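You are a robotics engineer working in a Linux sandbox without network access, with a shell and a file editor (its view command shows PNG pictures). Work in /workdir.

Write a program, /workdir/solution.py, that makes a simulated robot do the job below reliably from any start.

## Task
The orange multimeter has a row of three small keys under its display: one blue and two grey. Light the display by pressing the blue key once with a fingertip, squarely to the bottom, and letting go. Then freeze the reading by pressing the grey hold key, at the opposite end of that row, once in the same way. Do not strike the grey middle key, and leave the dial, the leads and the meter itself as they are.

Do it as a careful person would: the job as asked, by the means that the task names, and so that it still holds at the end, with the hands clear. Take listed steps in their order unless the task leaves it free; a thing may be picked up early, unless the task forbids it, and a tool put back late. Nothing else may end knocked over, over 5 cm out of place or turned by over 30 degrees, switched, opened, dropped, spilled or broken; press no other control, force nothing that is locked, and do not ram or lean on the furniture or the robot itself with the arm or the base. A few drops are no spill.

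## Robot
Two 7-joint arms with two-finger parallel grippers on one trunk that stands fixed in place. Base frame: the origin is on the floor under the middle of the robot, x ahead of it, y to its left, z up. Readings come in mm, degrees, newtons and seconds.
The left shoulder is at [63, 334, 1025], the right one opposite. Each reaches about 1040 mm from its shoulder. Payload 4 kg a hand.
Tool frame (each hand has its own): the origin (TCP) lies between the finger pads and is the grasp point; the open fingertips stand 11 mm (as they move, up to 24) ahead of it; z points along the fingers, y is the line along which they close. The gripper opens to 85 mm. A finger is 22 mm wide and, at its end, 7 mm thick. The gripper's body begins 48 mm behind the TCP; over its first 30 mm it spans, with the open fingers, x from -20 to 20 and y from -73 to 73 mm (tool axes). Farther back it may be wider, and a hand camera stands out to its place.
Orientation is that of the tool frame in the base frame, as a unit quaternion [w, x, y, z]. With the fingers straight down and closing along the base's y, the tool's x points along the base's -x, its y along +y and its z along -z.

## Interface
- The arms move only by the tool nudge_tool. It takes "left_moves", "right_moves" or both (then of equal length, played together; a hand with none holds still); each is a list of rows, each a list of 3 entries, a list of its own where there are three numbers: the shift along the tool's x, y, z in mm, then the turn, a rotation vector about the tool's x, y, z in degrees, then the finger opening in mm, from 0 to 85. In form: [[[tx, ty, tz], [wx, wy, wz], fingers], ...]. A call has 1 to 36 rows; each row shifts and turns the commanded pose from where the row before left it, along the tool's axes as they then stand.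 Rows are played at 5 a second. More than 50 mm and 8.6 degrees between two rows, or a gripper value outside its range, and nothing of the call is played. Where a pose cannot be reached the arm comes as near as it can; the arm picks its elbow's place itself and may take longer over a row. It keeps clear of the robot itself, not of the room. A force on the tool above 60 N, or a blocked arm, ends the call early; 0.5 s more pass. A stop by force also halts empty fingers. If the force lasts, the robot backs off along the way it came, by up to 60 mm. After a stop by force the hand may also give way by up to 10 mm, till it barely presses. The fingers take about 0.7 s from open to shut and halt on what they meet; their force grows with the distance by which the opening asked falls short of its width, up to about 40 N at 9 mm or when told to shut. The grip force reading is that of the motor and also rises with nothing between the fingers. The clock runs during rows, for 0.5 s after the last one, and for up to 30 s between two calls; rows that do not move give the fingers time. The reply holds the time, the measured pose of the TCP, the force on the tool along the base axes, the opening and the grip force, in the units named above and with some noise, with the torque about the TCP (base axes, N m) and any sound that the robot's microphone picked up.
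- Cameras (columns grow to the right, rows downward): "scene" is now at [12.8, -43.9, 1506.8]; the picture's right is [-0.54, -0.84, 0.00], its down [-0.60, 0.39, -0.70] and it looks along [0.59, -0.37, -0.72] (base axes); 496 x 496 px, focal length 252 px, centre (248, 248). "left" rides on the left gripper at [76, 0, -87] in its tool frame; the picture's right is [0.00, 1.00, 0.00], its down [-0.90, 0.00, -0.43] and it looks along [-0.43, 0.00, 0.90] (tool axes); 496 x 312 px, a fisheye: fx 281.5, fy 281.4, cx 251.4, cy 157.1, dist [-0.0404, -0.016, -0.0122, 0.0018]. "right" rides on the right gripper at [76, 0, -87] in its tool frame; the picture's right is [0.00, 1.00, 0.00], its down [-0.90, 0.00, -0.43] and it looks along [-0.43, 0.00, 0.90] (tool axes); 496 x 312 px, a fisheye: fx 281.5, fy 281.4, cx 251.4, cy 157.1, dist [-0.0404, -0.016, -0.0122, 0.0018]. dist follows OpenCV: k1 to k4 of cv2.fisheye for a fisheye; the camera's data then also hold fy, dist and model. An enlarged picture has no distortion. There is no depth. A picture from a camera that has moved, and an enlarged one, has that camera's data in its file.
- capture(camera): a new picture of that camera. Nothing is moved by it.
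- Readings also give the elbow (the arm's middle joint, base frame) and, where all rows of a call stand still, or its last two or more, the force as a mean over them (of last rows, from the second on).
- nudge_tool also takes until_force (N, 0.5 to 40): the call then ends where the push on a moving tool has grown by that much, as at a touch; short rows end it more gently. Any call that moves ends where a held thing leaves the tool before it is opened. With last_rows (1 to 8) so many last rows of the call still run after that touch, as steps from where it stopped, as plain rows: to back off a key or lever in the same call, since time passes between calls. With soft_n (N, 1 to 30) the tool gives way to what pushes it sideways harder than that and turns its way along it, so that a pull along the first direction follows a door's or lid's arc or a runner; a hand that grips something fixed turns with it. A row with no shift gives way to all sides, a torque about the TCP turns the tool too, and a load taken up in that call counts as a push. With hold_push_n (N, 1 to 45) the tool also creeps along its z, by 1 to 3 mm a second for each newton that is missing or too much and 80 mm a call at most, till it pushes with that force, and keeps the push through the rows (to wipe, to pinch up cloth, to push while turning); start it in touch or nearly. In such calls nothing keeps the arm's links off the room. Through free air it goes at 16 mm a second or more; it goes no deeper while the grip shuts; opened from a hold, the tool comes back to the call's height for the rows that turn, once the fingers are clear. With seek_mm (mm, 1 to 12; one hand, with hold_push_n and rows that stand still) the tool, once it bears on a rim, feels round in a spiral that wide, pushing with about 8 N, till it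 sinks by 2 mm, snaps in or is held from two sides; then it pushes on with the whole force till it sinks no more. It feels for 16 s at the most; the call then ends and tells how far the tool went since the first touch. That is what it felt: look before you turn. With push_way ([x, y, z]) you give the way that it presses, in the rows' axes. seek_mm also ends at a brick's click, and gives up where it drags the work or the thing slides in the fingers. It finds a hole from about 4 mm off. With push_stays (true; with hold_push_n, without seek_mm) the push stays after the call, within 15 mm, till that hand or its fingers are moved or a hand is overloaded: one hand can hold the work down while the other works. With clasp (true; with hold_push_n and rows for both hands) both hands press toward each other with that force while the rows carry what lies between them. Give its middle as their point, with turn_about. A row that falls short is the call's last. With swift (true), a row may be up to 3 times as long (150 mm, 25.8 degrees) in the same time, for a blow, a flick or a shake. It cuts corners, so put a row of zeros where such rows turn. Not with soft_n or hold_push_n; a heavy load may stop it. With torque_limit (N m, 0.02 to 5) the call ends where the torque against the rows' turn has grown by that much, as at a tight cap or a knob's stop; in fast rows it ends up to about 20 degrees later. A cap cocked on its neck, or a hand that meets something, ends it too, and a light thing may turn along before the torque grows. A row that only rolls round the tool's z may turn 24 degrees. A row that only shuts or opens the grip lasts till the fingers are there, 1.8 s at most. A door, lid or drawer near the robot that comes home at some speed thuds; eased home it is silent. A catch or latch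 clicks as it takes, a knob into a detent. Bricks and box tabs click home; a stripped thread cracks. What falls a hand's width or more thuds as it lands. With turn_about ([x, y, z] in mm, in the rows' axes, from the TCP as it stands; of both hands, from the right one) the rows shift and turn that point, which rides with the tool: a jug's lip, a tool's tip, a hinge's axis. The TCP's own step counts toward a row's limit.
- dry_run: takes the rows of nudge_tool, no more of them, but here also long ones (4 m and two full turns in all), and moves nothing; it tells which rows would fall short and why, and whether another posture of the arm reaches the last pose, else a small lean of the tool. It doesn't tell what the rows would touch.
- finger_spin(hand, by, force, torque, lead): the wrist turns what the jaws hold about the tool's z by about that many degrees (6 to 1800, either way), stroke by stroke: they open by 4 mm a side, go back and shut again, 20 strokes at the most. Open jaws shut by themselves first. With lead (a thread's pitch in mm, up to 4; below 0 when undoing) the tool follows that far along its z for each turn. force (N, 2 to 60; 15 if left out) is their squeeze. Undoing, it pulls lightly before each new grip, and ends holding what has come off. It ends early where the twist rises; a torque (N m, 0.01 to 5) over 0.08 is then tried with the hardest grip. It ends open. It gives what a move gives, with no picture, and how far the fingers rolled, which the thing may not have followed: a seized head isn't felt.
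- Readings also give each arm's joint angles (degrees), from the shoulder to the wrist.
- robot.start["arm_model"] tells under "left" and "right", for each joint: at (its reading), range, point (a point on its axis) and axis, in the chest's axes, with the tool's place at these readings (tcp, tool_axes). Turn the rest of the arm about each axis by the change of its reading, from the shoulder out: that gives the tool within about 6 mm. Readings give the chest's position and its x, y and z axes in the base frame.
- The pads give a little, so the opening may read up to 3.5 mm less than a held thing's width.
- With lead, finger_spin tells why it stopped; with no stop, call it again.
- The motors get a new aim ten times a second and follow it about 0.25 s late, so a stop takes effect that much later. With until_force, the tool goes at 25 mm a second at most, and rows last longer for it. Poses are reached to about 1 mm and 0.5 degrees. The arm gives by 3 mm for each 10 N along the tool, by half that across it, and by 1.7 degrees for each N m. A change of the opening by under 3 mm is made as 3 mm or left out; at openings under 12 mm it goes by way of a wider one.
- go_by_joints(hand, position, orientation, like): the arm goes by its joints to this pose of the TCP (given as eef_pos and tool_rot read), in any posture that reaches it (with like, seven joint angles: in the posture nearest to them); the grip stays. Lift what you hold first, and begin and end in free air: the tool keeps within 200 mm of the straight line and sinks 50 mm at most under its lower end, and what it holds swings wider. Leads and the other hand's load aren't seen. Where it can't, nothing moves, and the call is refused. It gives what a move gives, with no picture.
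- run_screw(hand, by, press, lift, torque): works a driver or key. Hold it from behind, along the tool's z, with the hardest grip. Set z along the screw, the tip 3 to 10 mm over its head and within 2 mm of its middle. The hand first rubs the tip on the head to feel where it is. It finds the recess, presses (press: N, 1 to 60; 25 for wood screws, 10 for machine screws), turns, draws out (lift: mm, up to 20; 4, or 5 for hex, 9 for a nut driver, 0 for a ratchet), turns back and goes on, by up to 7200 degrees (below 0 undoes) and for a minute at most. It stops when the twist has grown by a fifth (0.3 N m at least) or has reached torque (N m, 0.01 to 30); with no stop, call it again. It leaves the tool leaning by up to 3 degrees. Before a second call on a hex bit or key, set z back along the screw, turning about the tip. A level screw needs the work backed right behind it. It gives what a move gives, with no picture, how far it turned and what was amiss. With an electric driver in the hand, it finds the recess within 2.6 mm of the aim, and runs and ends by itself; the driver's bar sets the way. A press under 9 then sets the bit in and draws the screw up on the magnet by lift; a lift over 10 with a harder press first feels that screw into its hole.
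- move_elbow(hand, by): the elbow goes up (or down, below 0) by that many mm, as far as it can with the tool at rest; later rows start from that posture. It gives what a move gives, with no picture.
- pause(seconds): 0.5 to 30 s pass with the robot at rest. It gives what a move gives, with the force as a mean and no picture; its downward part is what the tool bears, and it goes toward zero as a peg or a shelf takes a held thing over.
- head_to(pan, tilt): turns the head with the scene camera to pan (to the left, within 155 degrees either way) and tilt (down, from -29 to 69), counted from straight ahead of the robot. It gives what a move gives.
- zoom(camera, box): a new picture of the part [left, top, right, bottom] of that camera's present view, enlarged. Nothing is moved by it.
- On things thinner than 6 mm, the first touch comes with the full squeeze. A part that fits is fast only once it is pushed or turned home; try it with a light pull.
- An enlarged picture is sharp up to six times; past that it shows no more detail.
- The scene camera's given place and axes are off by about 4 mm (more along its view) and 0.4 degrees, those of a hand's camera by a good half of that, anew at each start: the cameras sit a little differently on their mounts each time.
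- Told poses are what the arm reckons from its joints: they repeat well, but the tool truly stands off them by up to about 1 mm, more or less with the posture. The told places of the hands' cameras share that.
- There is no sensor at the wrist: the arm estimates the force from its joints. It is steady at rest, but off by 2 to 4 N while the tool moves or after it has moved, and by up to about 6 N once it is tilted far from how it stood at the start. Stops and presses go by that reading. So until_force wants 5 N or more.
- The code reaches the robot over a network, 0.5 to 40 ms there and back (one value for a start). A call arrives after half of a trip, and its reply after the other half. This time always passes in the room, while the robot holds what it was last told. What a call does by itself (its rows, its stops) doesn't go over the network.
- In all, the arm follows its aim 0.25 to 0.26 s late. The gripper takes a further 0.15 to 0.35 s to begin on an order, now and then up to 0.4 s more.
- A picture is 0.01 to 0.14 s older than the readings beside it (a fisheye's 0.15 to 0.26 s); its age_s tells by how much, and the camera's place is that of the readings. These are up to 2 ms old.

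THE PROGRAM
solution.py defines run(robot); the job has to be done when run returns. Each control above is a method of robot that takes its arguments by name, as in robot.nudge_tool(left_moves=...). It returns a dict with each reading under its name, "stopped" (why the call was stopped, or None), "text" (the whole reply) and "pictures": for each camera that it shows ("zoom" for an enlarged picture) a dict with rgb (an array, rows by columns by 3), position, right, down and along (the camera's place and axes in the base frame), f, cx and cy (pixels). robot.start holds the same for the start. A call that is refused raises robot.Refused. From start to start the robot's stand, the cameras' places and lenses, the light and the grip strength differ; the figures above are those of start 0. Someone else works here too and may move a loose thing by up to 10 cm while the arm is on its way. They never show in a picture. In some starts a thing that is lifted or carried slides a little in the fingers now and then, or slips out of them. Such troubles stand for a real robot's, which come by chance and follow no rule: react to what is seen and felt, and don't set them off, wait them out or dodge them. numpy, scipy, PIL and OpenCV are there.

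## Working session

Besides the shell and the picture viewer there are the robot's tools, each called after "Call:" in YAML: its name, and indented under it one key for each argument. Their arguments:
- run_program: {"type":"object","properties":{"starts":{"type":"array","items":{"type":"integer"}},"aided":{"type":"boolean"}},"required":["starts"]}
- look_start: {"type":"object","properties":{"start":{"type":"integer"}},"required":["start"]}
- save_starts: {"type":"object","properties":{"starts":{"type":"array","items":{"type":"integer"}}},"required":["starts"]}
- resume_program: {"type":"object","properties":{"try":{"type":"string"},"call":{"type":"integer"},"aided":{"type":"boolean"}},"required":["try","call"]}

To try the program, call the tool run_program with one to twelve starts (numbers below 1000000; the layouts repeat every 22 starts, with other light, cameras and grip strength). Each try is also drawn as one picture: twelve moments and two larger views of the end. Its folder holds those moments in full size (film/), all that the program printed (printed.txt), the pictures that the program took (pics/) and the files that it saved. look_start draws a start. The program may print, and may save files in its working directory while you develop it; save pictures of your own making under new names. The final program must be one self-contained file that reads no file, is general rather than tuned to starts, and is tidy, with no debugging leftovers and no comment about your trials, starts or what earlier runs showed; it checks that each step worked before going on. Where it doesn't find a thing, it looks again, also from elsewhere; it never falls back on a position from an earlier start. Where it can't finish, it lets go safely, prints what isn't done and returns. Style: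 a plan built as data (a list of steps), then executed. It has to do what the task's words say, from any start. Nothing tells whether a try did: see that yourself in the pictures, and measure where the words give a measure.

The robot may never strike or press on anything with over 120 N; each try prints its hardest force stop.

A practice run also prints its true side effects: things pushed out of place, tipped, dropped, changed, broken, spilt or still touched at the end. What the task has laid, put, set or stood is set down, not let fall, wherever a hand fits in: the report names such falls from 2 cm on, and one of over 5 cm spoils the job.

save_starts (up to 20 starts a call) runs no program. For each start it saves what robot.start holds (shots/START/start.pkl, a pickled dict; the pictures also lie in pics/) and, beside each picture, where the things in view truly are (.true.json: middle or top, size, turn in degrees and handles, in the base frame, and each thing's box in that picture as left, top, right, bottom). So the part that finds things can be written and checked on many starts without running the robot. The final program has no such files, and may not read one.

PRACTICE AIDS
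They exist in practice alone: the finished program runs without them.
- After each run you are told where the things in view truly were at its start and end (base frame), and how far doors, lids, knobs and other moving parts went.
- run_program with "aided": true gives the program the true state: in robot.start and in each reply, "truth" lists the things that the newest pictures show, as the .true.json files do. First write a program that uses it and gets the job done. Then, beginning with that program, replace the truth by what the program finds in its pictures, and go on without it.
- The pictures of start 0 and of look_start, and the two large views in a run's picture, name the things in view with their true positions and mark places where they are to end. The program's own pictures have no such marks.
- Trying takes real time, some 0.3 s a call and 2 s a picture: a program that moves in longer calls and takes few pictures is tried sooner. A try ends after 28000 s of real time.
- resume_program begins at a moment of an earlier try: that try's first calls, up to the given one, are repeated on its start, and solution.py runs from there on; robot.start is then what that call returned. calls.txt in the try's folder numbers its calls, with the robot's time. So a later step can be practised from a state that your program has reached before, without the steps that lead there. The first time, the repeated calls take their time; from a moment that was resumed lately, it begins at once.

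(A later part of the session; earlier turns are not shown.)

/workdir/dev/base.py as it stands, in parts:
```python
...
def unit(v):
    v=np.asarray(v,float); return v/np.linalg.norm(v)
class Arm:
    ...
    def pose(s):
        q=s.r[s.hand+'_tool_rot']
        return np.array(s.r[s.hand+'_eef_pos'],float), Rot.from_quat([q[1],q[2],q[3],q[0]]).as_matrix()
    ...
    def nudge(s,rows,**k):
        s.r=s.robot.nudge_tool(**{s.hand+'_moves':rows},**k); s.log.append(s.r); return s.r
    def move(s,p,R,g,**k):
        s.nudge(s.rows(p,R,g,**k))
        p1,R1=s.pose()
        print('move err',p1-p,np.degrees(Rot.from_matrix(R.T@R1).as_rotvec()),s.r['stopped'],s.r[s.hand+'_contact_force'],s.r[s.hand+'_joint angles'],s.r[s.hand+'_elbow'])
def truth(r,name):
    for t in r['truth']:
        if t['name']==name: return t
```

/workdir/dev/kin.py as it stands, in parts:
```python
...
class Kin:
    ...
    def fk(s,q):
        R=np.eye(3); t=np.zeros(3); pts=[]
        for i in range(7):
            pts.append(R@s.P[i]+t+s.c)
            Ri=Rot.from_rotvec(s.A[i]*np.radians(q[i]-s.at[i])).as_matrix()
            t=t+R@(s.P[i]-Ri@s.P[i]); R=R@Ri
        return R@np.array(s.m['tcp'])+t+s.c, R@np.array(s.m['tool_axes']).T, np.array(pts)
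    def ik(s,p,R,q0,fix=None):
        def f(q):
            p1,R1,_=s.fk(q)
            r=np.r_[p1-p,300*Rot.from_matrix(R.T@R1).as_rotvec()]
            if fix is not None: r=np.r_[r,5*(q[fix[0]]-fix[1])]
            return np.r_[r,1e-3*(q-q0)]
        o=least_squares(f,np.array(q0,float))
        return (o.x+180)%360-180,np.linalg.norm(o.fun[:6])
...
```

```bash
cd /workdir; cat >> dev/base.py <<'E'
def quat(R):
    q=Rot.from_matrix(R).as_quat(); return [q[3],q[0],q[1],q[2]]
def tool_of(pic,p,R,X):
    d=np.asarray(X)-pic['position']; return d
def cam_px(a,X):
    p,R=a.pose(); l=R.T@(X-p)-np.array([76,0,-87.])
    c=np.array([l[1],l@[-.903,0,-.4295],l@[-.4295,0,.903]])
    r=np.hypot(c[0],c[1]); th=np.arctan2(r,c[2]); k=[-0.0404,-0.016,-0.0122,0.0018]
    td=th*(1+k[0]*th**2+k[1]*th**4+k[2]*th**6+k[3]*th**8)
    return np.array([251.4,157.1])+281.5*td*c[:2]/max(r,1e-9),np.linalg.norm(c)
def zoom_at(a,X,half):
    u,d=cam_px(a,X); h=281.5*half/d
    return a.robot.zoom(camera=a.hand,box=[int(max(0,u[0]-h)),int(max(0,u[1]-h)),int(min(496,u[0]+h)),int(min(312,u[1]+h))])
E
cat dev/base.py > solution.py; cat >> solution.py <<'E'
def run(robot):
    a=Arm(robot,'right'); l=Arm(robot,'left')
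    L=np.array(truth(robot.start,'multimeter light key')['handles'][0]);H=np.array(truth(robot.start,'multimeter hold key')['handles'][0])
    z=unit(truth(robot.start,'multimeter light key')['axis']); y=unit(H-L); y=unit(y-z*(y@z)); x=np.cross(y,z)
    R=np.c_[x,y,z]; M=(L+H)/2
    out=[]
    p,Rl=l.pose(); l.move(p+[0,150,0],Rl,85)
    a.r=l.r
    a.nudge([[[0,0,0],[0,0,0],0]])
    a.r=robot.go_by_joints(hand='right',position=(M-z*170).tolist(),orientation=quat(R),like=[15,30,0,85,33,55,100])
    print(a.r['text'])
    out.append(robot.capture(camera='right'))
    out.append(zoom_at(a,M,130))
    a.move(M-z*100-x*20,R,0)
    out.append(zoom_at(a,M-x*20,60))
    for key,name in ((L,'multimeter light key'),(H,'multimeter hold key')):
        a.move(key-z*60,R,0)
        out.append(zoom_at(a,key,40))
        a.move(key-z*29,R,0)
        for i in range(24):
            a.nudge([[[0,0,.5],[0,0,0],0]]+[[[0,0,0],[0,0,0],0]]*3)
            f=np.array(a.r['right_contact_force']); t=truth(a.r,name)
            print(i,R.T@(a.pose()[0]-key),R.T@f,t and t['now'],a.r['stopped'],[k for k in a.r if 'sound' in k or 'hear' in k])
            if i==0: f0=f
            if (f0-f)@z>6: break
        print(a.r['text'])
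        out.append(robot.capture(camera='right'))
        print(truth(out[-1],name))
        a.move(key-z*60,R,0)
        a.move(M-z*100-x*20,R,0)
        out.append(zoom_at(a,M-x*20,60))
    a.move(M-z*170,R,0)
    pickle.dump(out,open('out.pkl','wb'))
E
```

```text
(no output)
```

Call:
run_program:
  starts: [0]
  aided: true

```text
start 0: the program ran to its end; ended at 89 s after 70 calls; force stops 0; side effects: none; picture: runs/005_start0/film.png
truly, at the start (base frame, mm): multimeter light key middle [696.0, -375.0, 881.0], slid to -0.0 (shut 0.0, open 2.0); multimeter hold key middle [729.0, -340.0, 881.0], slid to -0.0 (shut 0.0, open 2.0); multimeter max key middle [712.0, -357.0, 881.0], slid to -0.0 (shut 0.0, open 2.0); power board mains plug middle [584.0, 166.0, 824.0], turned -90.0 degrees; backlight strip middle [745.0, -4.0, 804.0], turned -90.0 degrees; backlight strip middle [745.0, -36.0, 804.0], turned -90.0 degrees; backlight strip middle [745.0, -68.0, 804.0], turned -90.0 degrees; backlight strip middle [745.0, 28.0, 804.0], turned -90.0 degrees; backlight strip middle [745.0, -100.0, 804.0], turned -90.0 degrees; backlight strip middle [745.0, -132.0, 804.0], turned -90.0 degrees; black test probe middle [521.0, -252.0, 786.0], turned 21.0 degrees; backlight strip middle [745.0, -164.0, 804.0], turned -90.0 degrees; black lead plug middle [641.0, -303.0, 843.0], turned -133.0 degrees; red lead plug middle [628.0, -316.0, 843.0], turned -133.0 degrees; multimeter dial middle [678.0, -325.0, 857.0], turned to 45.0 degrees (shut 0.0, open 135.0); brown power board middle [698.0, 235.0, 823.0], turned -90.0 degrees
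truly, at the end (base frame, mm): multimeter light key middle [696.0, -375.0, 880.0], slid to -0.0 (shut 0.0, open 2.0); multimeter hold key middle [729.0, -339.0, 880.0], slid to -0.0 (shut 0.0, open 2.0); multimeter max key middle [712.0, -357.0, 880.0], slid to -0.0 (shut 0.0, open 2.0); multimeter dial middle [677.0, -325.0, 857.0], turned to 45.0 degrees (shut 0.0, open 135.0); black lead plug middle [640.0, -303.0, 843.0], turned -133.0 degrees; red lead plug middle [628.0, -316.0, 843.0], turned -133.0 degrees; multimeter middle [712.0, -357.0, 853.0], turned -133.0 degrees; lid middle [823.0, -504.0, 1055.0], turned -150.0 degrees; water bottle middle [823.0, -504.0, 976.0], turned -150.0 degrees; power board mains plug middle [584.0, 166.0, 824.0], turned -90.0 degrees; red test probe middle [559.0, -402.0, 786.0], turned 95.0 degrees; black spare lead middle [788.0, -263.0, 782.0]; black test probe middle [521.0, -252.0, 786.0], turned 21.0 degrees; grey spare lead middle [657.0, -443.0, 782.0]; backlight strip middle [745.0, -164.0, 804.0], turned -90.0 degrees; backlight strip middle [745.0, -132.0, 804.0], turned -90.0 degrees
truly, parts that move: multimeter light key slides from 0 (shut) to 2 (open) mm: -0 at the start, -0 to 1.5 on the way, -0 at the end; multimeter hold key slides from 0 (shut) to 2 (open) mm: -0 at the start, -0 to 1.5 on the way, -0 at the end; multimeter max key slides from 0 (shut) to 2 (open) mm: -0 at the start, -0 to -0 on the way, -0 at the end; multimeter dial turns from 0 (shut) to 135 (open) degrees: 45 at the start, 45 to 45 on the way, 45 at the end
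0 None []
7 [ -0.     0.28 -24.62] [ 1.13 -0.96 -0.05] -0.0 None []
8 [  0.31   0.56 -24.33] [ 0.54 -1.18 -0.41] -0.0 None []
9 [  0.31   0.56 -24.33] [ 0.45 -0.97 -0.7 ] -0.0 None []
10 [  0.01  -0.37 -23.6 ] [ 1.1  -0.16 -1.97] 0.7 None []
11 [  0.11  -0.37 -23.42] [-0.2  -0.68 -2.17] 0.9 None ['heard']
12 [  0.33  -0.37 -23.31] [-0.24 -0.82 -2.26] 1.0 None []
13 [ -0.18   0.38 -22.58] [ 1.73 -0.62 -2.77] 0.8 None []
14 [ -0.13   0.1  -22.5 ] [ 1.4  -0.56 -2.93] 1.0 None []
15 [ -0.04   0.3  -21.29] [ 0.44  0.06 -3.32] 1.5 None []
16 [ -0.04   0.3  -21.29] [ 0.23 -0.09 -3.43] 1.5 None []
17 [ -0.19   0.43 -20.98] [ 0.56 -0.41 -4.75] 1.5 None []
18 [ -0.19   0.43 -20.98] [ 0.78 -0.41 -4.64] 1.5 None []
19 [ -0.52   1.2  -20.8 ] [ 0.5   0.51 -4.95] 1.5 None []
20 [ -0.52   1.2  -20.8 ] [ 0.45  0.65 -5.03] 1.5 None []
21 [ -0.52   1.2  -20.8 ] [ 0.33  0.36 -4.97] 1.5 None []
22 [ -0.33   1.76 -20.11] [ 0.28  0.7  -4.03] 1.5 None []
23 [ -0.67   2.1  -19.69] [ 0.01  0.85 -4.79] 1.5 None []
clock: 85.6
left_eef_pos: [543.2, 130.5, 1095.7]
left_tool_rot: [0.0, 0.0, 1.0, 0.0]
left_contact_force: [0.3, -1.1, -0.1]
left_mean force: [0.32, -1.07, -0.08]
left_ft_torque: [0.06, 0.11, 0.06]
left_gripper_width: 85.3
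left_grip_force: 0.2
left_joint angles: [23.3, 29.7, 1.8, 57.4, -0.9, 92.8, 158.3]
left_elbow: [254.1, 252.0, 1390.0]
right_eef_pos: [723.0, -331.4, 899.6]
right_tool_rot: [0.232, 0.356, 0.901, -0.091]
right_contact_force: [-1.1, 2.2, 4.2]
right_mean force: [-1.13, 2.18, 4.19]
right_ft_torque: [-0.15, -0.21, 0.11]
right_gripper_width: 0.0
right_grip_force: 29.9
right_joint angles: [7.5, 44.0, -4.7, 76.1, 36.3, 47.8, 104.3]
right_elbow: [350.0, -297.0, 1328.1]
right joints allow a turn about the tool's z of: [340.0, -80.0]
chest position: [0.1, 0.1, 1024.9]
chest axes: [[1.0, 0.0, 0.0001], [0.0, 1.0, -0.0001], [-0.0001, 0.0001, 1.0]]
head pan, tilt: [-32.5, 45.8]
{'name': 'multimeter hold key', 'centre': [733.0, -340.0, 877.0], 'handles': [[732.0, -339.0, 879.0]], 'moves': 'slides', 'axis': [0.29, -0.35, -0.89], 'now': 1.5, 'shut_open': [0.0, 2.0]}
move err [-1.16 -2.34 -3.25] [ 0.17 -0.02  0.4 ] None [-0.4, 0.0, -0.7] [8.6, 40.3, -5.4, 77.1, 35.5, 51.3, 104.2] [328.9, -295.1, 1346.0]
move err [0.33 0.03 0.46] [ 0.09  0.09 -0.11] None [-0.5, -0.6, -0.2] [6.2, 35.1, -7.1, 77.3, 33.8, 55.2, 108.7] [301.1, -309.0, 1369.0]
move err [-0.07 -0.04 -0.97] [ 0.15 -0.05 -0.12] None [-0.2, -0.1, -2.2] [9.9, 29.0, -8.4, 78.2, 32.9, 61.9, 107.0] [261.0, -300.1, 1392.8]
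```

```bash
cd /workdir/runs/005_start0; grep -v '^left_\|^chest\|^head' printed.txt | cut -c1-330; ls pics; python -c "
import cv2,numpy as np,glob
ims=[cv2.imread(f) for f in sorted(glob.glob('pics/*.png'))[3:]]
print([i.shape for i in ims])
ims=[cv2.copyMakeBorder(i,0,496-i.shape[0],0,496-i.shape[1],0) for i in ims]
while len(ims)%3: ims.append(ims[0]*0)
cv2.imwrite('/workdir/dev/t.png',np.vstack([np.hstack(ims[i:i+3]) for i in range(0,len(ims),3)]))"
```

```text
move err [ 0.1  0.4 -0.1] [0.23 0.   0.  ] None [-0.4, -1.7, -0.1] [23.1, 29.7, 1.8, 57.6, -1.0, 92.7, 158.4] [254.2, 253.1, 1390.3]
clock: 16.2
right_eef_pos: [652.3, -300.7, 1031.2]
right_tool_rot: [0.229, 0.359, 0.901, -0.089]
right_contact_force: [-1.8, -0.5, -0.6]
right_ft_torque: [0.04, -0.23, 0.11]
right_gripper_width: 0.0
right_grip_force: 29.7
right_joint angles: [9.4, 29.0, -9.0, 78.0, 32.8, 62.1, 107.0]
right_elbow: [260.9, -302.1, 1393.2]
move err [ 0.03 -0.07  0.56] [0.23 0.03 0.01] None [-1.2, -0.7, -0.4] [5.9, 35.2, -7.8, 77.1, 34.2, 55.6, 108.4] [300.9, -311.0, 1368.9]
move err [ 0.14 -0.64 -0.15] [ 0.05 -0.44 -0.43] None [-0.6, 0.2, -0.8] [5.1, 35.4, -5.9, 86.1, 37.6, 46.3, 104.1] [303.0, -314.1, 1367.8]
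move err [-0.58  0.86 -0.55] [-0.03  0.18  0.29] None [-0.6, 0.4, 0.5] [4.0, 38.6, -5.4, 85.6, 38.0, 43.6, 103.5] [321.0, -316.9, 1353.9]
0 [  1.     0.01 -29.15] [ 0.33 -0.48 -0.75] -0.0 None []
1 [  0.3    0.4  -27.74] [ 1.05 -0.94 -1.37] -0.0 None []
2 [  0.24   0.33 -27.71] [ 0.95 -0.8  -1.55] -0.0 None []
3 [  0.84   0.33 -26.9 ] [ 0.24 -1.46 -1.27] -0.0 None []
4 [  0.84   0.33 -26.9 ] [ 0.26 -1.53 -1.39] -0.0 None []
5 [  0.44   0.51 -25.42] [ 0.04 -1.26 -0.59] -0.0 None []
6 [  0.44   0.51 -25.42] [ 0.26 -0.76 -0.6 ] -0.0 None []
7 [  0.98   0.58 -24.58] [-0.59 -0.71 -0.82] -0.0 None []
8 [  0.86   0.65 -24.63] [-0.59 -0.57 -0.82] -0.0 None []
9 [  0.7    0.78 -23.75] [-0.32 -0.62 -1.65] 0.2 None []
10 [  0.64   0.7  -23.71] [-0.26 -0.41 -1.68] 0.3 None []
11 [  0.64   0.7  -23.71] [-0.24 -0.62 -1.81] 0.3 None []
12 [  0.36   0.4  -22.76] [-1.09 -0.77 -2.48] 1.2 None ['heard']
13 [  0.53   0.41 -22.74] [-1.23 -0.77 -2.75] 1.2 None []
14 [  0.53   0.41 -22.74] [-1.14 -0.77 -2.57] 1.2 None []
15 [  0.09   0.95 -22.05] [-0.44 -0.68 -2.61] 1.3 None []
16 [  0.24   0.67 -21.79] [-1.13  0.22 -2.8 ] 1.5 None []
17 [  0.18   0.94 -21.3 ] [-0.32 -1.01 -4.04] 1.5 None []
18 [  0.18   0.94 -21.3 ] [-0.4  -0.73 -3.88] 1.5 None []
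19 [  0.18   0.94 -21.3 ] [-0.04 -0.94 -3.97] 1.5 None []
20 [  0.03   0.93 -20.98] [-0.1  -0.7  -5.98] 1.5 None []
21 [  0.03   0.93 -20.98] [-0.16 -0.91 -5.95] 1.5 None []
22 [  0.07   0.93 -20.9 ] [ 0.01 -0.97 -6.39] 1.5 None []
23 [ -0.31   1.55 -20.23] [-0.67 -0.43 -6.13] 1.5 None []
clock: 50.5
right_eef_pos: [689.2, -366.4, 899.9]
right_tool_rot: [0.231, 0.358, 0.9, -0.089]
right_contact_force: [-2.0, 1.3, 5.7]
right_mean force: [-1.98, 1.23, 5.56]
right_ft_torque: [-0.07, -0.08, 0.13]
right_gripper_width: 0.0
right_grip_force: 30.0
right_joint angles: [3.8, 39.4, -5.2, 85.4, 38.5, 42.4, 103.3]
right_elbow: [326.9, -318.2, 1350.0]
right joints allow a turn about the tool's z of: [350.0, -80.0]
{'name': 'multimeter light key', 'centre': [699.0, -376.0, 878.0], 'handles': [[698.0, -375.0, 880.0]], 'moves': 'slides', 'axis': [0.35, -0.31, -0.88], 'now': 1.5, 'shut_open': [0.0, 2.0]}
move err [-0.46 -1.44 -3.45] [-0.05  0.17  0.19] None [1.3, -0.8, -2.6] [4.4, 35.8, -6.4, 85.8, 37.2, 46.5, 104.2] [304.8, -316.0, 1367.1]
move err [0.53 0.93 0.46] [ 0.09  0.09 -0.11] None [0.1, -0.4, 0.3] [5.6, 35.3, -8.4, 77.1, 34.7, 55.7, 108.1] [302.3, -312.1, 1369.0]
move err [ 0.14 -0.84  0.05] [ 0.15 -0.05 -0.12] None [0.2, -0.5, 1.1] [7.7, 40.4, -7.2, 76.3, 36.6, 52.4, 104.2] [330.2, -299.1, 1346.0]
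move err [ 0.32 -0.64 -0.65] [0.23 0.03 0.01] None [-1.0, 0.7, 0.4] [6.9, 43.3, -6.5, 76.2, 37.4, 49.4, 103.6] [347.0, -301.1, 1332.1]
0 [  0.09  -0.09 -28.31] [ 0.62  0.52 -0.45] -0.0 None []
1 [  0.69  -0.09 -27.5 ] [-0.23  0.07 -0.56] -0.0 None []
2 [  0.58  -0.02 -27.55] [-0.09  0.01 -0.75] -0.0 None []
3 [  0.2    0.02 -26.32] [ 1.31 -1.39  0.54] -0.0 None []
4 [  0.25   0.02 -26.24] [ 1.24 -1.32  0.57] -0.0 None []
5 [  0.83   0.24 -25.3 ] [ 1.32 -1.52 -0.04] -0.0 None []
6 [  0.79   0.24 -25.39] [ 1.6  -1.3   0.04] -0.0 None []
7 [ -0.     0.28 -24.62] [ 1.13 -0.96 -0.05] -0.0 None []
8 [  0.31   0.56 -24.33] [ 0.54 -1.18 -0.41] -0.0 None []
9 [  0.31   0.56 -24.33] [ 0.45 -0.97 -0.7 ] -0.0 None []
10 [  0.01  -0.37 -23.6 ] [ 1.1  -0.16 -1.97] 0.7 None []
11 [  0.11  -0.37 -23.42] [-0.2  -0.68 -2.17] 0.9 None ['heard']
12 [  0.33  -0.37 -23.31] [-0.24 -0.82 -2.26] 1.0 None []
13 [ -0.18   0.38 -22.58] [ 1.73 -0.62 -2.77] 0.8 None []
14 [ -0.13   0.1  -22.5 ] [ 1.4  -0.56 -2.93] 1.0 None []
15 [ -0.04   0.3  -21.29] [ 0.44  0.06 -3.32] 1.5 None []
16 [ -0.04   0.3  -21.29] [ 0.23 -0.09 -3.43] 1.5 None []
17 [ -0.19   0.43 -20.98] [ 0.56 -0.41 -4.75] 1.5 None []
18 [ -0.19   0.43 -20.98] [ 0.78 -0.41 -4.64] 1.5 None []
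19 [ -0.52   1.2  -20.8 ] [ 0.5   0.51 -4.95] 1.5 None []
20 [ -0.52   1.2  -20.8 ] [ 0.45  0.65 -5.03] 1.5 None []
21 [ -0.52   1.2  -20.8 ] [ 0.33  0.36 -4.97] 1.5 None []
22 [ -0.33   1.76 -20.11] [ 0.28  0.7  -4.03] 1.5 None []
23 [ -0.67   2.1  -19.69] [ 0.01  0.85 -4.79] 1.5 None []
clock: 85.6
right_eef_pos: [723.0, -331.4, 899.6]
right_tool_rot: [0.232, 0.356, 0.901, -0.091]
right_contact_force: [-1.1, 2.2, 4.2]
right_mean force: [-1.13, 2.18, 4.19]
right_ft_torque: [-0.15, -0.21, 0.11]
right_gripper_width: 0.0
right_grip_force: 29.9
right_joint angles: [7.5, 44.0, -4.7, 76.1, 36.3, 47.8, 104.3]
right_elbow: [350.0, -297.0, 1328.1]
right joints allow a turn about the tool's z of: [340.0, -80.0]
{'name': 'multimeter hold key', 'centre': [733.0, -340.0, 877.0], 'handles': [[732.0, -339.0, 879.0]], 'moves': 'slides', 'axis': [0.29, -0.35, -0.89], 'now': 1.5, 'shut_open': [0.0, 2.0]}
move err [-1.16 -2.34 -3.25] [ 0.17 -0.02  0.4 ] None [-0.4, 0.0, -0.7] [8.6, 40.3, -5.4, 77.1, 35.5, 51.3, 104.2] [328.9, -295.1, 1346.0]
move err [0.33 0.03 0.46] [ 0.09  0.09 -0.11] None [-0.5, -0.6, -0.2] [6.2, 35.1, -7.1, 77.3, 33.8, 55.2, 108.7] [301.1, -309.0, 1369.0]
move err [-0.07 -0.04 -0.97] [ 0.15 -0.05 -0.12] None [-0.2, -0.1, -2.2] [9.9, 29.0, -8.4, 78.2, 32.9, 61.9, 107.0] [261.0, -300.1, 1392.8]
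000_left.json
000_left.png
000_right.json
000_right.png
000_scene.json
000_scene.png
005_right.json
005_right.png
006_zoom.json
006_zoom.png
008_zoom.json
008_zoom.png
010_zoom.json
010_zoom.png
042_right.json
042_right.png
045_zoom.json
045_zoom.png
048_zoom.json
048_zoom.png
080_right.json
080_right.png
083_zoom.json
083_zoom.png
[(312, 496, 3), (496, 496, 3), (496, 496, 3), (496, 496, 3), (312, 496, 3), (496, 496, 3), (496, 496, 3), (312, 496, 3), (496, 496, 3)]
```

View /workdir/dev/t.png

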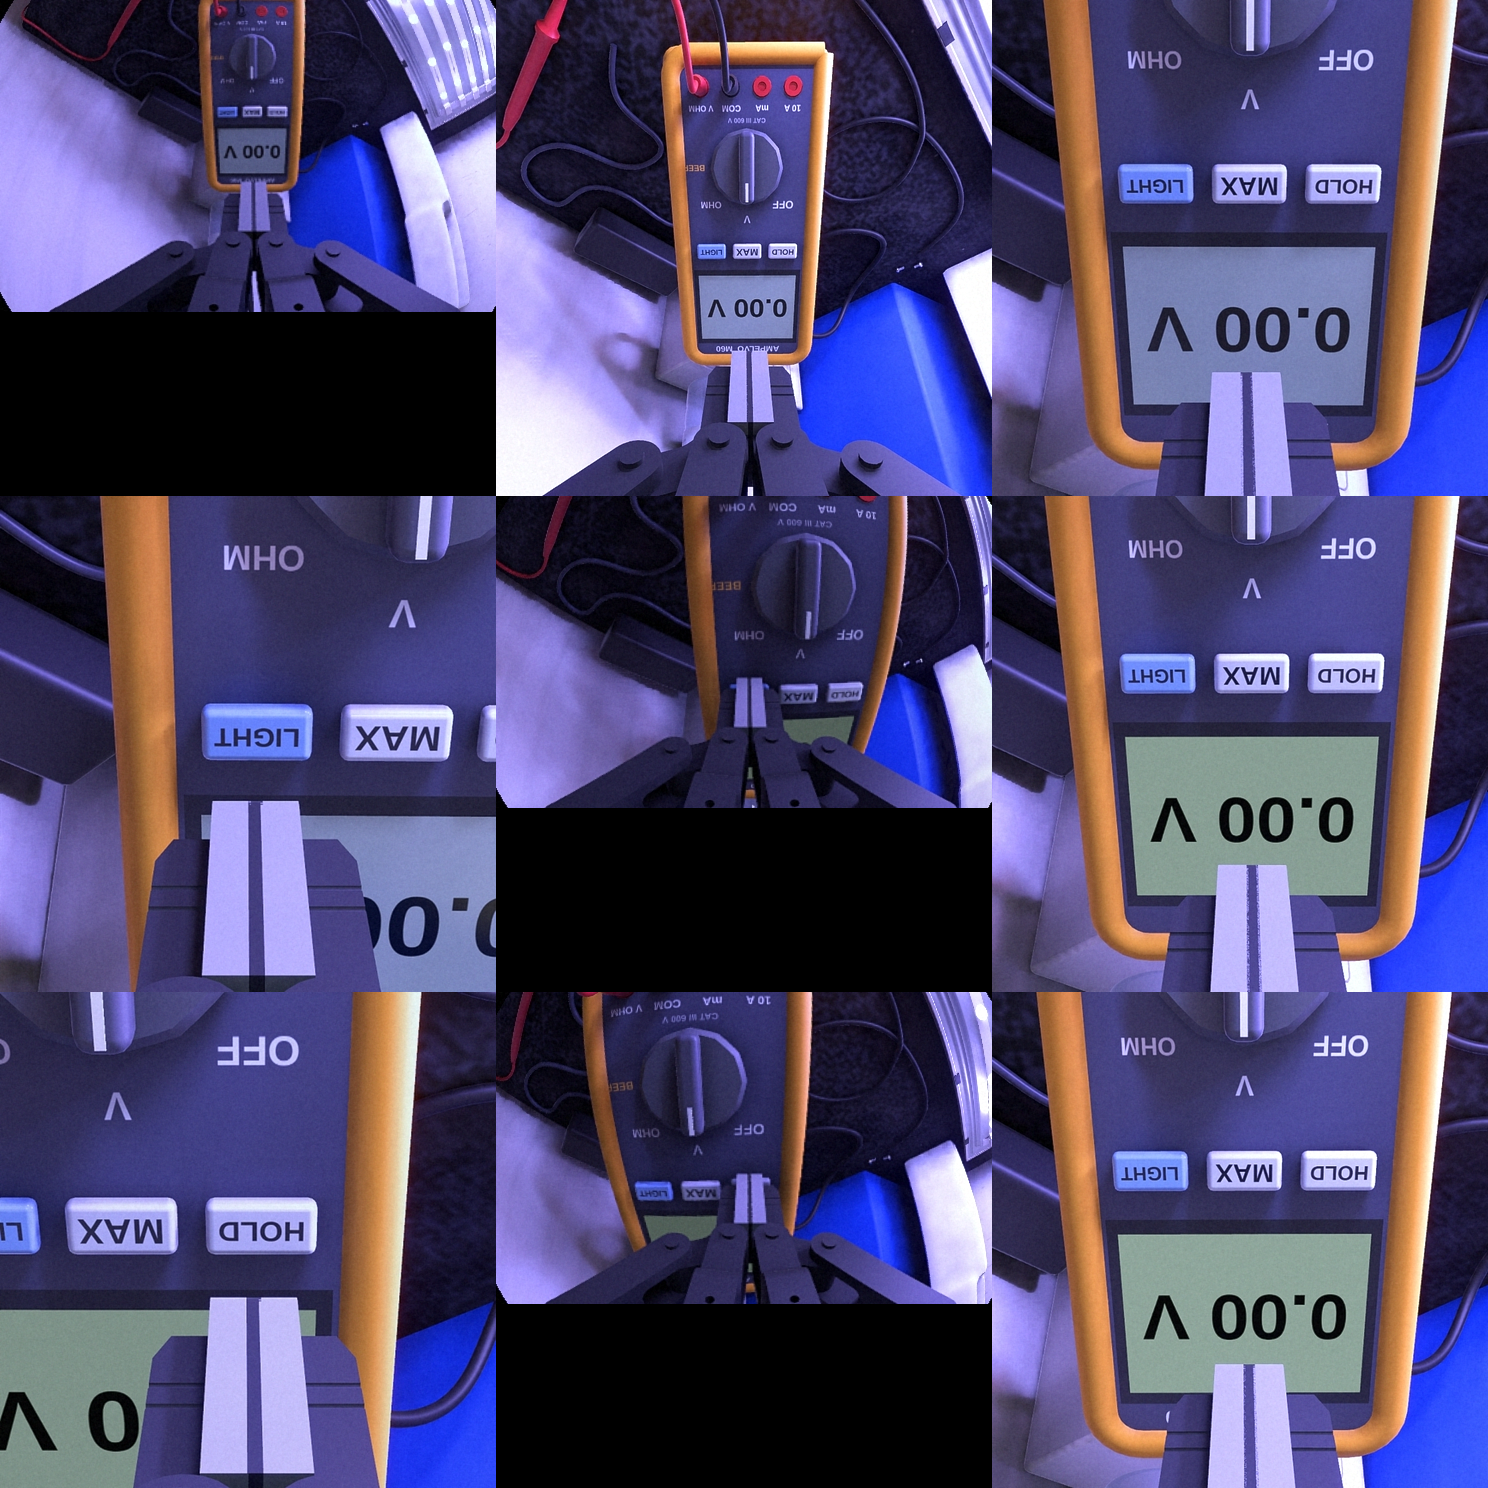

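View /workdir/runs/005_start0/film.png

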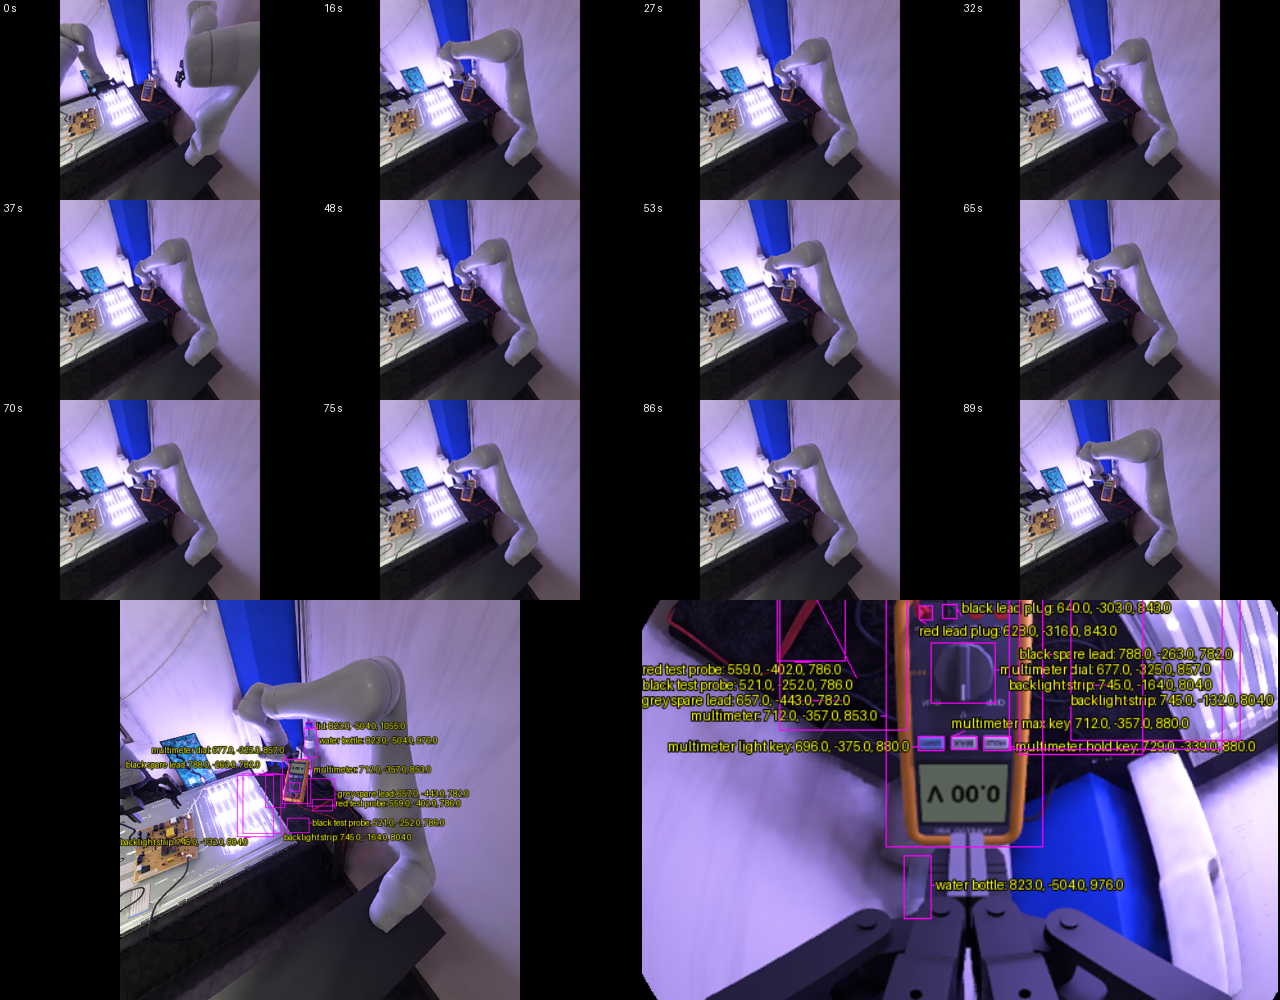

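```bash
cd /workdir; cat > dev/path.py <<'E'
from kin import *
for s in range(26):
    d=pickle.load(open(f'shots/{s}/start.pkl','rb')); k=Kin(d,'right')
    q0=np.array(d['right_joint angles']); q1=np.array([9.4, 29.0, -9.0, 78.0, 32.8, 62.1, 107.0])
    import json
    T={t['name']:t for t in json.load(open(f'shots/{s}/pics/000_left.true.json'))['things']}
    M=np.array(T['multimeter max key']['centre'])
    z=unit([.35,-.33,-.88]); y=unit([.682,.731,0]); y=unit(y-z*(y@z)); x=np.cross(y,z); R=np.c_[x,y,z]
    q1,_=k.ik(M-170*z,R,[15,30,0,85,33,55,100])
    A=[]
    for t in np.linspace(0,1,41):
        p,Rt,pts=k.fk(q0+(q1-q0)*t)
        cam=p+Rt@[100,0,-87]
        A.append([p[1]-M[1],cam[1]-M[1],pts[3][1]-M[1],pts[5][1]-M[1],p[2],p[0]-M[0]])
    A=np.array(A); print(s,q0,'start',A[0,:4],'min',A.min(0)[:5],'max',A.max(0)[[0,2,3,5]])
E
PYTHONPATH=dev python dev/path.py
cat dev/base.py > solution.py; cat >> solution.py <<'E'
def run(robot):
    a=Arm(robot,'right'); l=Arm(robot,'left')
    out={}
    def tr():
        L=np.array(truth(a.r,'multimeter light key')['handles'][0]);H=np.array(truth(a.r,'multimeter hold key')['handles'][0])
        z=unit(truth(a.r,'multimeter light key')['axis']); y=unit(H-L); y=unit(y-z*(y@z)); x=np.cross(y,z)
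        return L,H,(L+H)/2,x,y,z,np.c_[x,y,z]
    L,H,M,x,y,z,R=tr()
    for c in ('left','right','scene'):
        p=robot.start['pictures'][c]; d=M+x*10-p['position']; v=np.array([d@p['right'],d@p['down'],d@p['along']])
        r=np.hypot(*v[:2]); u=np.array([p['cx'],p['cy']])+p['f']*(v[:2]/v[2] if c=='scene' else v[:2]/r*np.arctan2(r,v[2]))
        h=max(42,p['f']*140/np.linalg.norm(d)); hh,ww=p['rgb'].shape[:2]
        out['start_'+c]=robot.zoom(camera=c,box=[int(max(0,u[0]-h)),int(max(0,u[1]-h)),int(min(ww,u[0]+h)),int(min(hh,u[1]+h))])
    p,Rl=l.pose(); l.move(np.array([p[0],max(p[1],M[1]+450),p[2]]),Rl,85)
    a.r=l.r
    a.nudge([[[0,0,0],[0,0,0],0]])
    a.r=robot.go_by_joints(hand='right',position=(M-z*170-x*10).tolist(),orientation=quat(R),like=[15,30,0,85,33,55,100])
    print('gbj',a.r['clock'],a.r['stopped'],a.r['right_joint angles'],a.r['right_elbow'])
    a.r=out['far_raw']=robot.capture(camera='right')
    M0=M; L,H,M,x,y,z,R=tr(); print('moved',M-M0)
    out['far']=zoom_at(a,M-x*15,75)
    out['finger']=robot.zoom(camera='right',box=[206,160,296,250])
    for key,name,n in ((L,'multimeter light key','L'),(H,'multimeter hold key','H')):
        a.move(key-z*60,R,0)
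        out['hover'+n]=zoom_at(a,M,45)
        a.move(key-z*28,R,0)
        out['near'+n]=zoom_at(a,M,45)
        print('moved',truth(out['near'+n],'multimeter max key'))
        def show(tag):
            f=np.array(a.r['right_contact_force']); t=truth(a.r,name)
            print(tag,a.r['clock'],R.T@(a.pose()[0]-key),R.T@f,t and (t['now'],t['centre']),a.r['stopped'],a.r.get('heard'))
        show('s')
        for i in range(10):
            a.nudge([[[0,0,1],[0,0,0],0]]); show(i)
            if 'heard' in a.r: break
        a.nudge([[[0,0,2],[0,0,0],0]]); show('+2')
        a.nudge([[[0,0,-10],[0,0,0],0]]); show('back')
    a.move(M-z*170-x*10,R,0)
    out['end']=zoom_at(a,M-x*15,75)
    pickle.dump(out,open('out.pkl','wb'))
E
```

```text
0 [-114.6  -15.   -71.1   89.2  -14.3   95.6 -137.4] start [-71.9 -71.8 135.3 -72.3] min [-118.7 -204.   -27.9  -88.6 1030.2] max [ 55.9 135.3 157.6 -59.3]
1 [ -96.8  -28.2  -50.5  104.2  -21.5   94.4 -131.8] start [-49.5 -49.6 179.6 -50.1] min [-102.6 -183.2  -36.4  -63.5 1030.2] max [ 55.9 179.6 157.6 -59.3]
2 [-100.   -30.1  -59.   109.6  -25.4   87.3 -133.9] start [-31.2 -31.2 191.  -31. ] min [ -86.3 -164.5  -44.4  -56.5 1030.2] max [ 55.9 191.  157.6 -59.3]
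3 [  28.5   16.1   63.6   83.8  -14.4   88.9 -145.5] start [-94.8 -94.9  77.5 -95.1] min [ -94.8 -168.8   67.4  -95.1 1030.2] max [ 55.9  80.1 157.5 -59.3]
4 [   2.2    1.9   12.1   90.9   -0.3   87.3 -169.9] start [-75.8 -76.  -27.9 -75.6] min [ -75.8 -151.3  -27.9  -75.6 1030.2] max [ 55.9  22.8 157.6 -59.3]
5 [  66.6   18.9  104.5   87.6  -18.5   96.9 -143.7] start [-77.7 -77.6 102.3 -78. ] min [ -87.  -161.8   32.6  -78.  1030.1] max [ 55.9 102.3 157.8 -59.3]
6 [  21.6   14.7   52.8   92.4  -11.9   78.9 -147.4] start [-99.6 -99.6  60.8 -99.9] min [ -99.6 -171.4   60.8  -99.9 1029.8] max [ 55.9  69.1 157.7 -59.3]
7 [ -97.   -28.6  -50.6  108.9  -21.9   90.1 -129.9] start [-54.4 -54.6 182.2 -54.8] min [-101.5 -183.1  -36.2  -63.7 1030.2] max [ 55.9 182.2 157.7 -59.3]
8 [-130.9  -44.1  -66.8   92.8  -41.2  103.8 -120.1] start [-55.1 -55.  207.5 -55. ] min [-104.1 -155.7  -44.4  -69.1 1030.2] max [ 55.9 215.1 157.7 -59.3]
9 [-100.3  -29.9  -60.8  110.   -25.8   86.2 -135. ] start [-27.6 -27.7 189.6 -27.9] min [ -71.6 -151.   -36.3  -36.1 1030.2] max [ 55.9 189.6 157.7 -59.3]
10 [ -96.9  -23.   -64.9   87.5  -21.4  102.  -150.5] start [  2.4   1.6 146.5   1. ] min [ -75.2 -153.9  -48.5  -48.6 1030.2] max [ 55.9 146.5 157.8 -59.3]
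11 [ -98.6  -29.   -57.3  105.4  -24.    91.2 -135.6] start [-30.8 -30.8 184.7 -30.7] min [ -81.6 -160.8  -36.1  -44.  1030.2] max [ 55.9 184.7 157.6 -59.3]
12 [-132.5  -45.8  -64.    92.4  -42.2  106.5 -117.1] start [-59.3 -59.  208.3 -59.1] min [-111.3 -159.8  -44.   -74.7 1030.2] max [ 55.9 219.  157.7 -59.3]
13 [  19.8    5.    27.6   94.8   -2.3   80.8 -171.8] start [-52.5 -52.7 -15.4 -52.5] min [ -52.5 -129.5  -15.4  -52.5 1030.2] max [ 55.9  22.8 157.7 -59.3]
14 [ -95.1  -26.5  -51.6   99.4  -20.7   97.4 -136. ] start [-42.  -42.3 169.2 -42.7] min [-108.7 -189.   -45.2  -75.4 1030.2] max [ 55.9 169.2 157.7 -59.3]
15 [   0.     1.    11.5   87.6   -0.2   91.4 -168.7] start [-84.5 -84.2 -28.4 -84.7] min [ -84.7 -162.1  -28.4  -84.7 1030.2] max [ 55.9  32.6 157.6 -59.3]
16 [  41.3   25.3   76.    82.9  -24.5   90.4 -146.9] start [-75.  -75.   91.7 -74.7] min [ -75.8 -155.9   32.4  -74.7 1022.4] max [ 55.9  91.7 157.6 -59.3]
17 [ -98.6  -28.3  -57.9  100.   -23.8   95.5 -138.3] start [-23.3 -23.4 180.1 -23.6] min [ -91.2 -168.3  -45.1  -60.  1030.2] max [ 55.9 180.1 157.6 -59.3]
18 [  -0.2    0.9   11.3   86.2   -0.2   92.9 -168.5] start [-84.4 -84.5 -28.6 -84.7] min [ -84.6 -162.3  -28.6  -84.7 1030.2] max [ 55.9  32.4 157.6 -59.3]
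19 [-101.4  -31.   -61.2  108.6  -26.8   87.8 -134.8] start [-22.9 -22.9 195.9 -22.8] min [ -80.1 -156.3  -44.3  -51.1 1030.2] max [ 55.9 195.9 157.5 -59.3]
20 [ -99.   -28.9  -55.3  100.8  -23.6   96.2 -135.3] start [-31.3 -31.5 183.7 -32. ] min [ -99.8 -176.9  -44.7  -67.1 1030.2] max [ 55.9 183.7 157.7 -59.3]
21 [ -93.8  -24.7  -51.8   93.9  -19.4  101.3 -139.3] start [-39.8 -39.5 157.4 -39.2] min [-109.8 -190.7  -46.3  -76.2 1030.2] max [ 55.9 157.4 157.6 -59.3]
22 [  65.    18.8   96.2   90.7  -18.7   91.4 -148.8] start [ -6.6  -6.8 150.   -7. ] min [ -29.3 -101.4   67.4   -7.  1029.4] max [ 55.9 150.1 157.6 -59.3]
23 [ -98.9  -29.3  -57.   106.6  -24.2   90.4 -134.5] start [-33.1 -33.3 186.5 -33.3] min [ -82.5 -161.9  -36.1  -45.1 1030.2] max [ 55.9 186.5 157.7 -59.3]
24 [  40.6   20.    67.9   80.5  -18.5   91.6 -154.4] start [-62.4 -62.6  67.1 -62.5] min [ -63.3 -142.6   32.4  -62.5 1030.2] max [ 55.9  67.1 157.7 -59.3]
25 [  67.9   15.4  100.2   85.8  -15.2   96.8 -149.1] start [-23.4 -23.5 131.3 -23.4] min [ -39.4 -111.1   67.5  -23.4 1030.2] max [ 55.9 135.6 157.6 -59.3]
```

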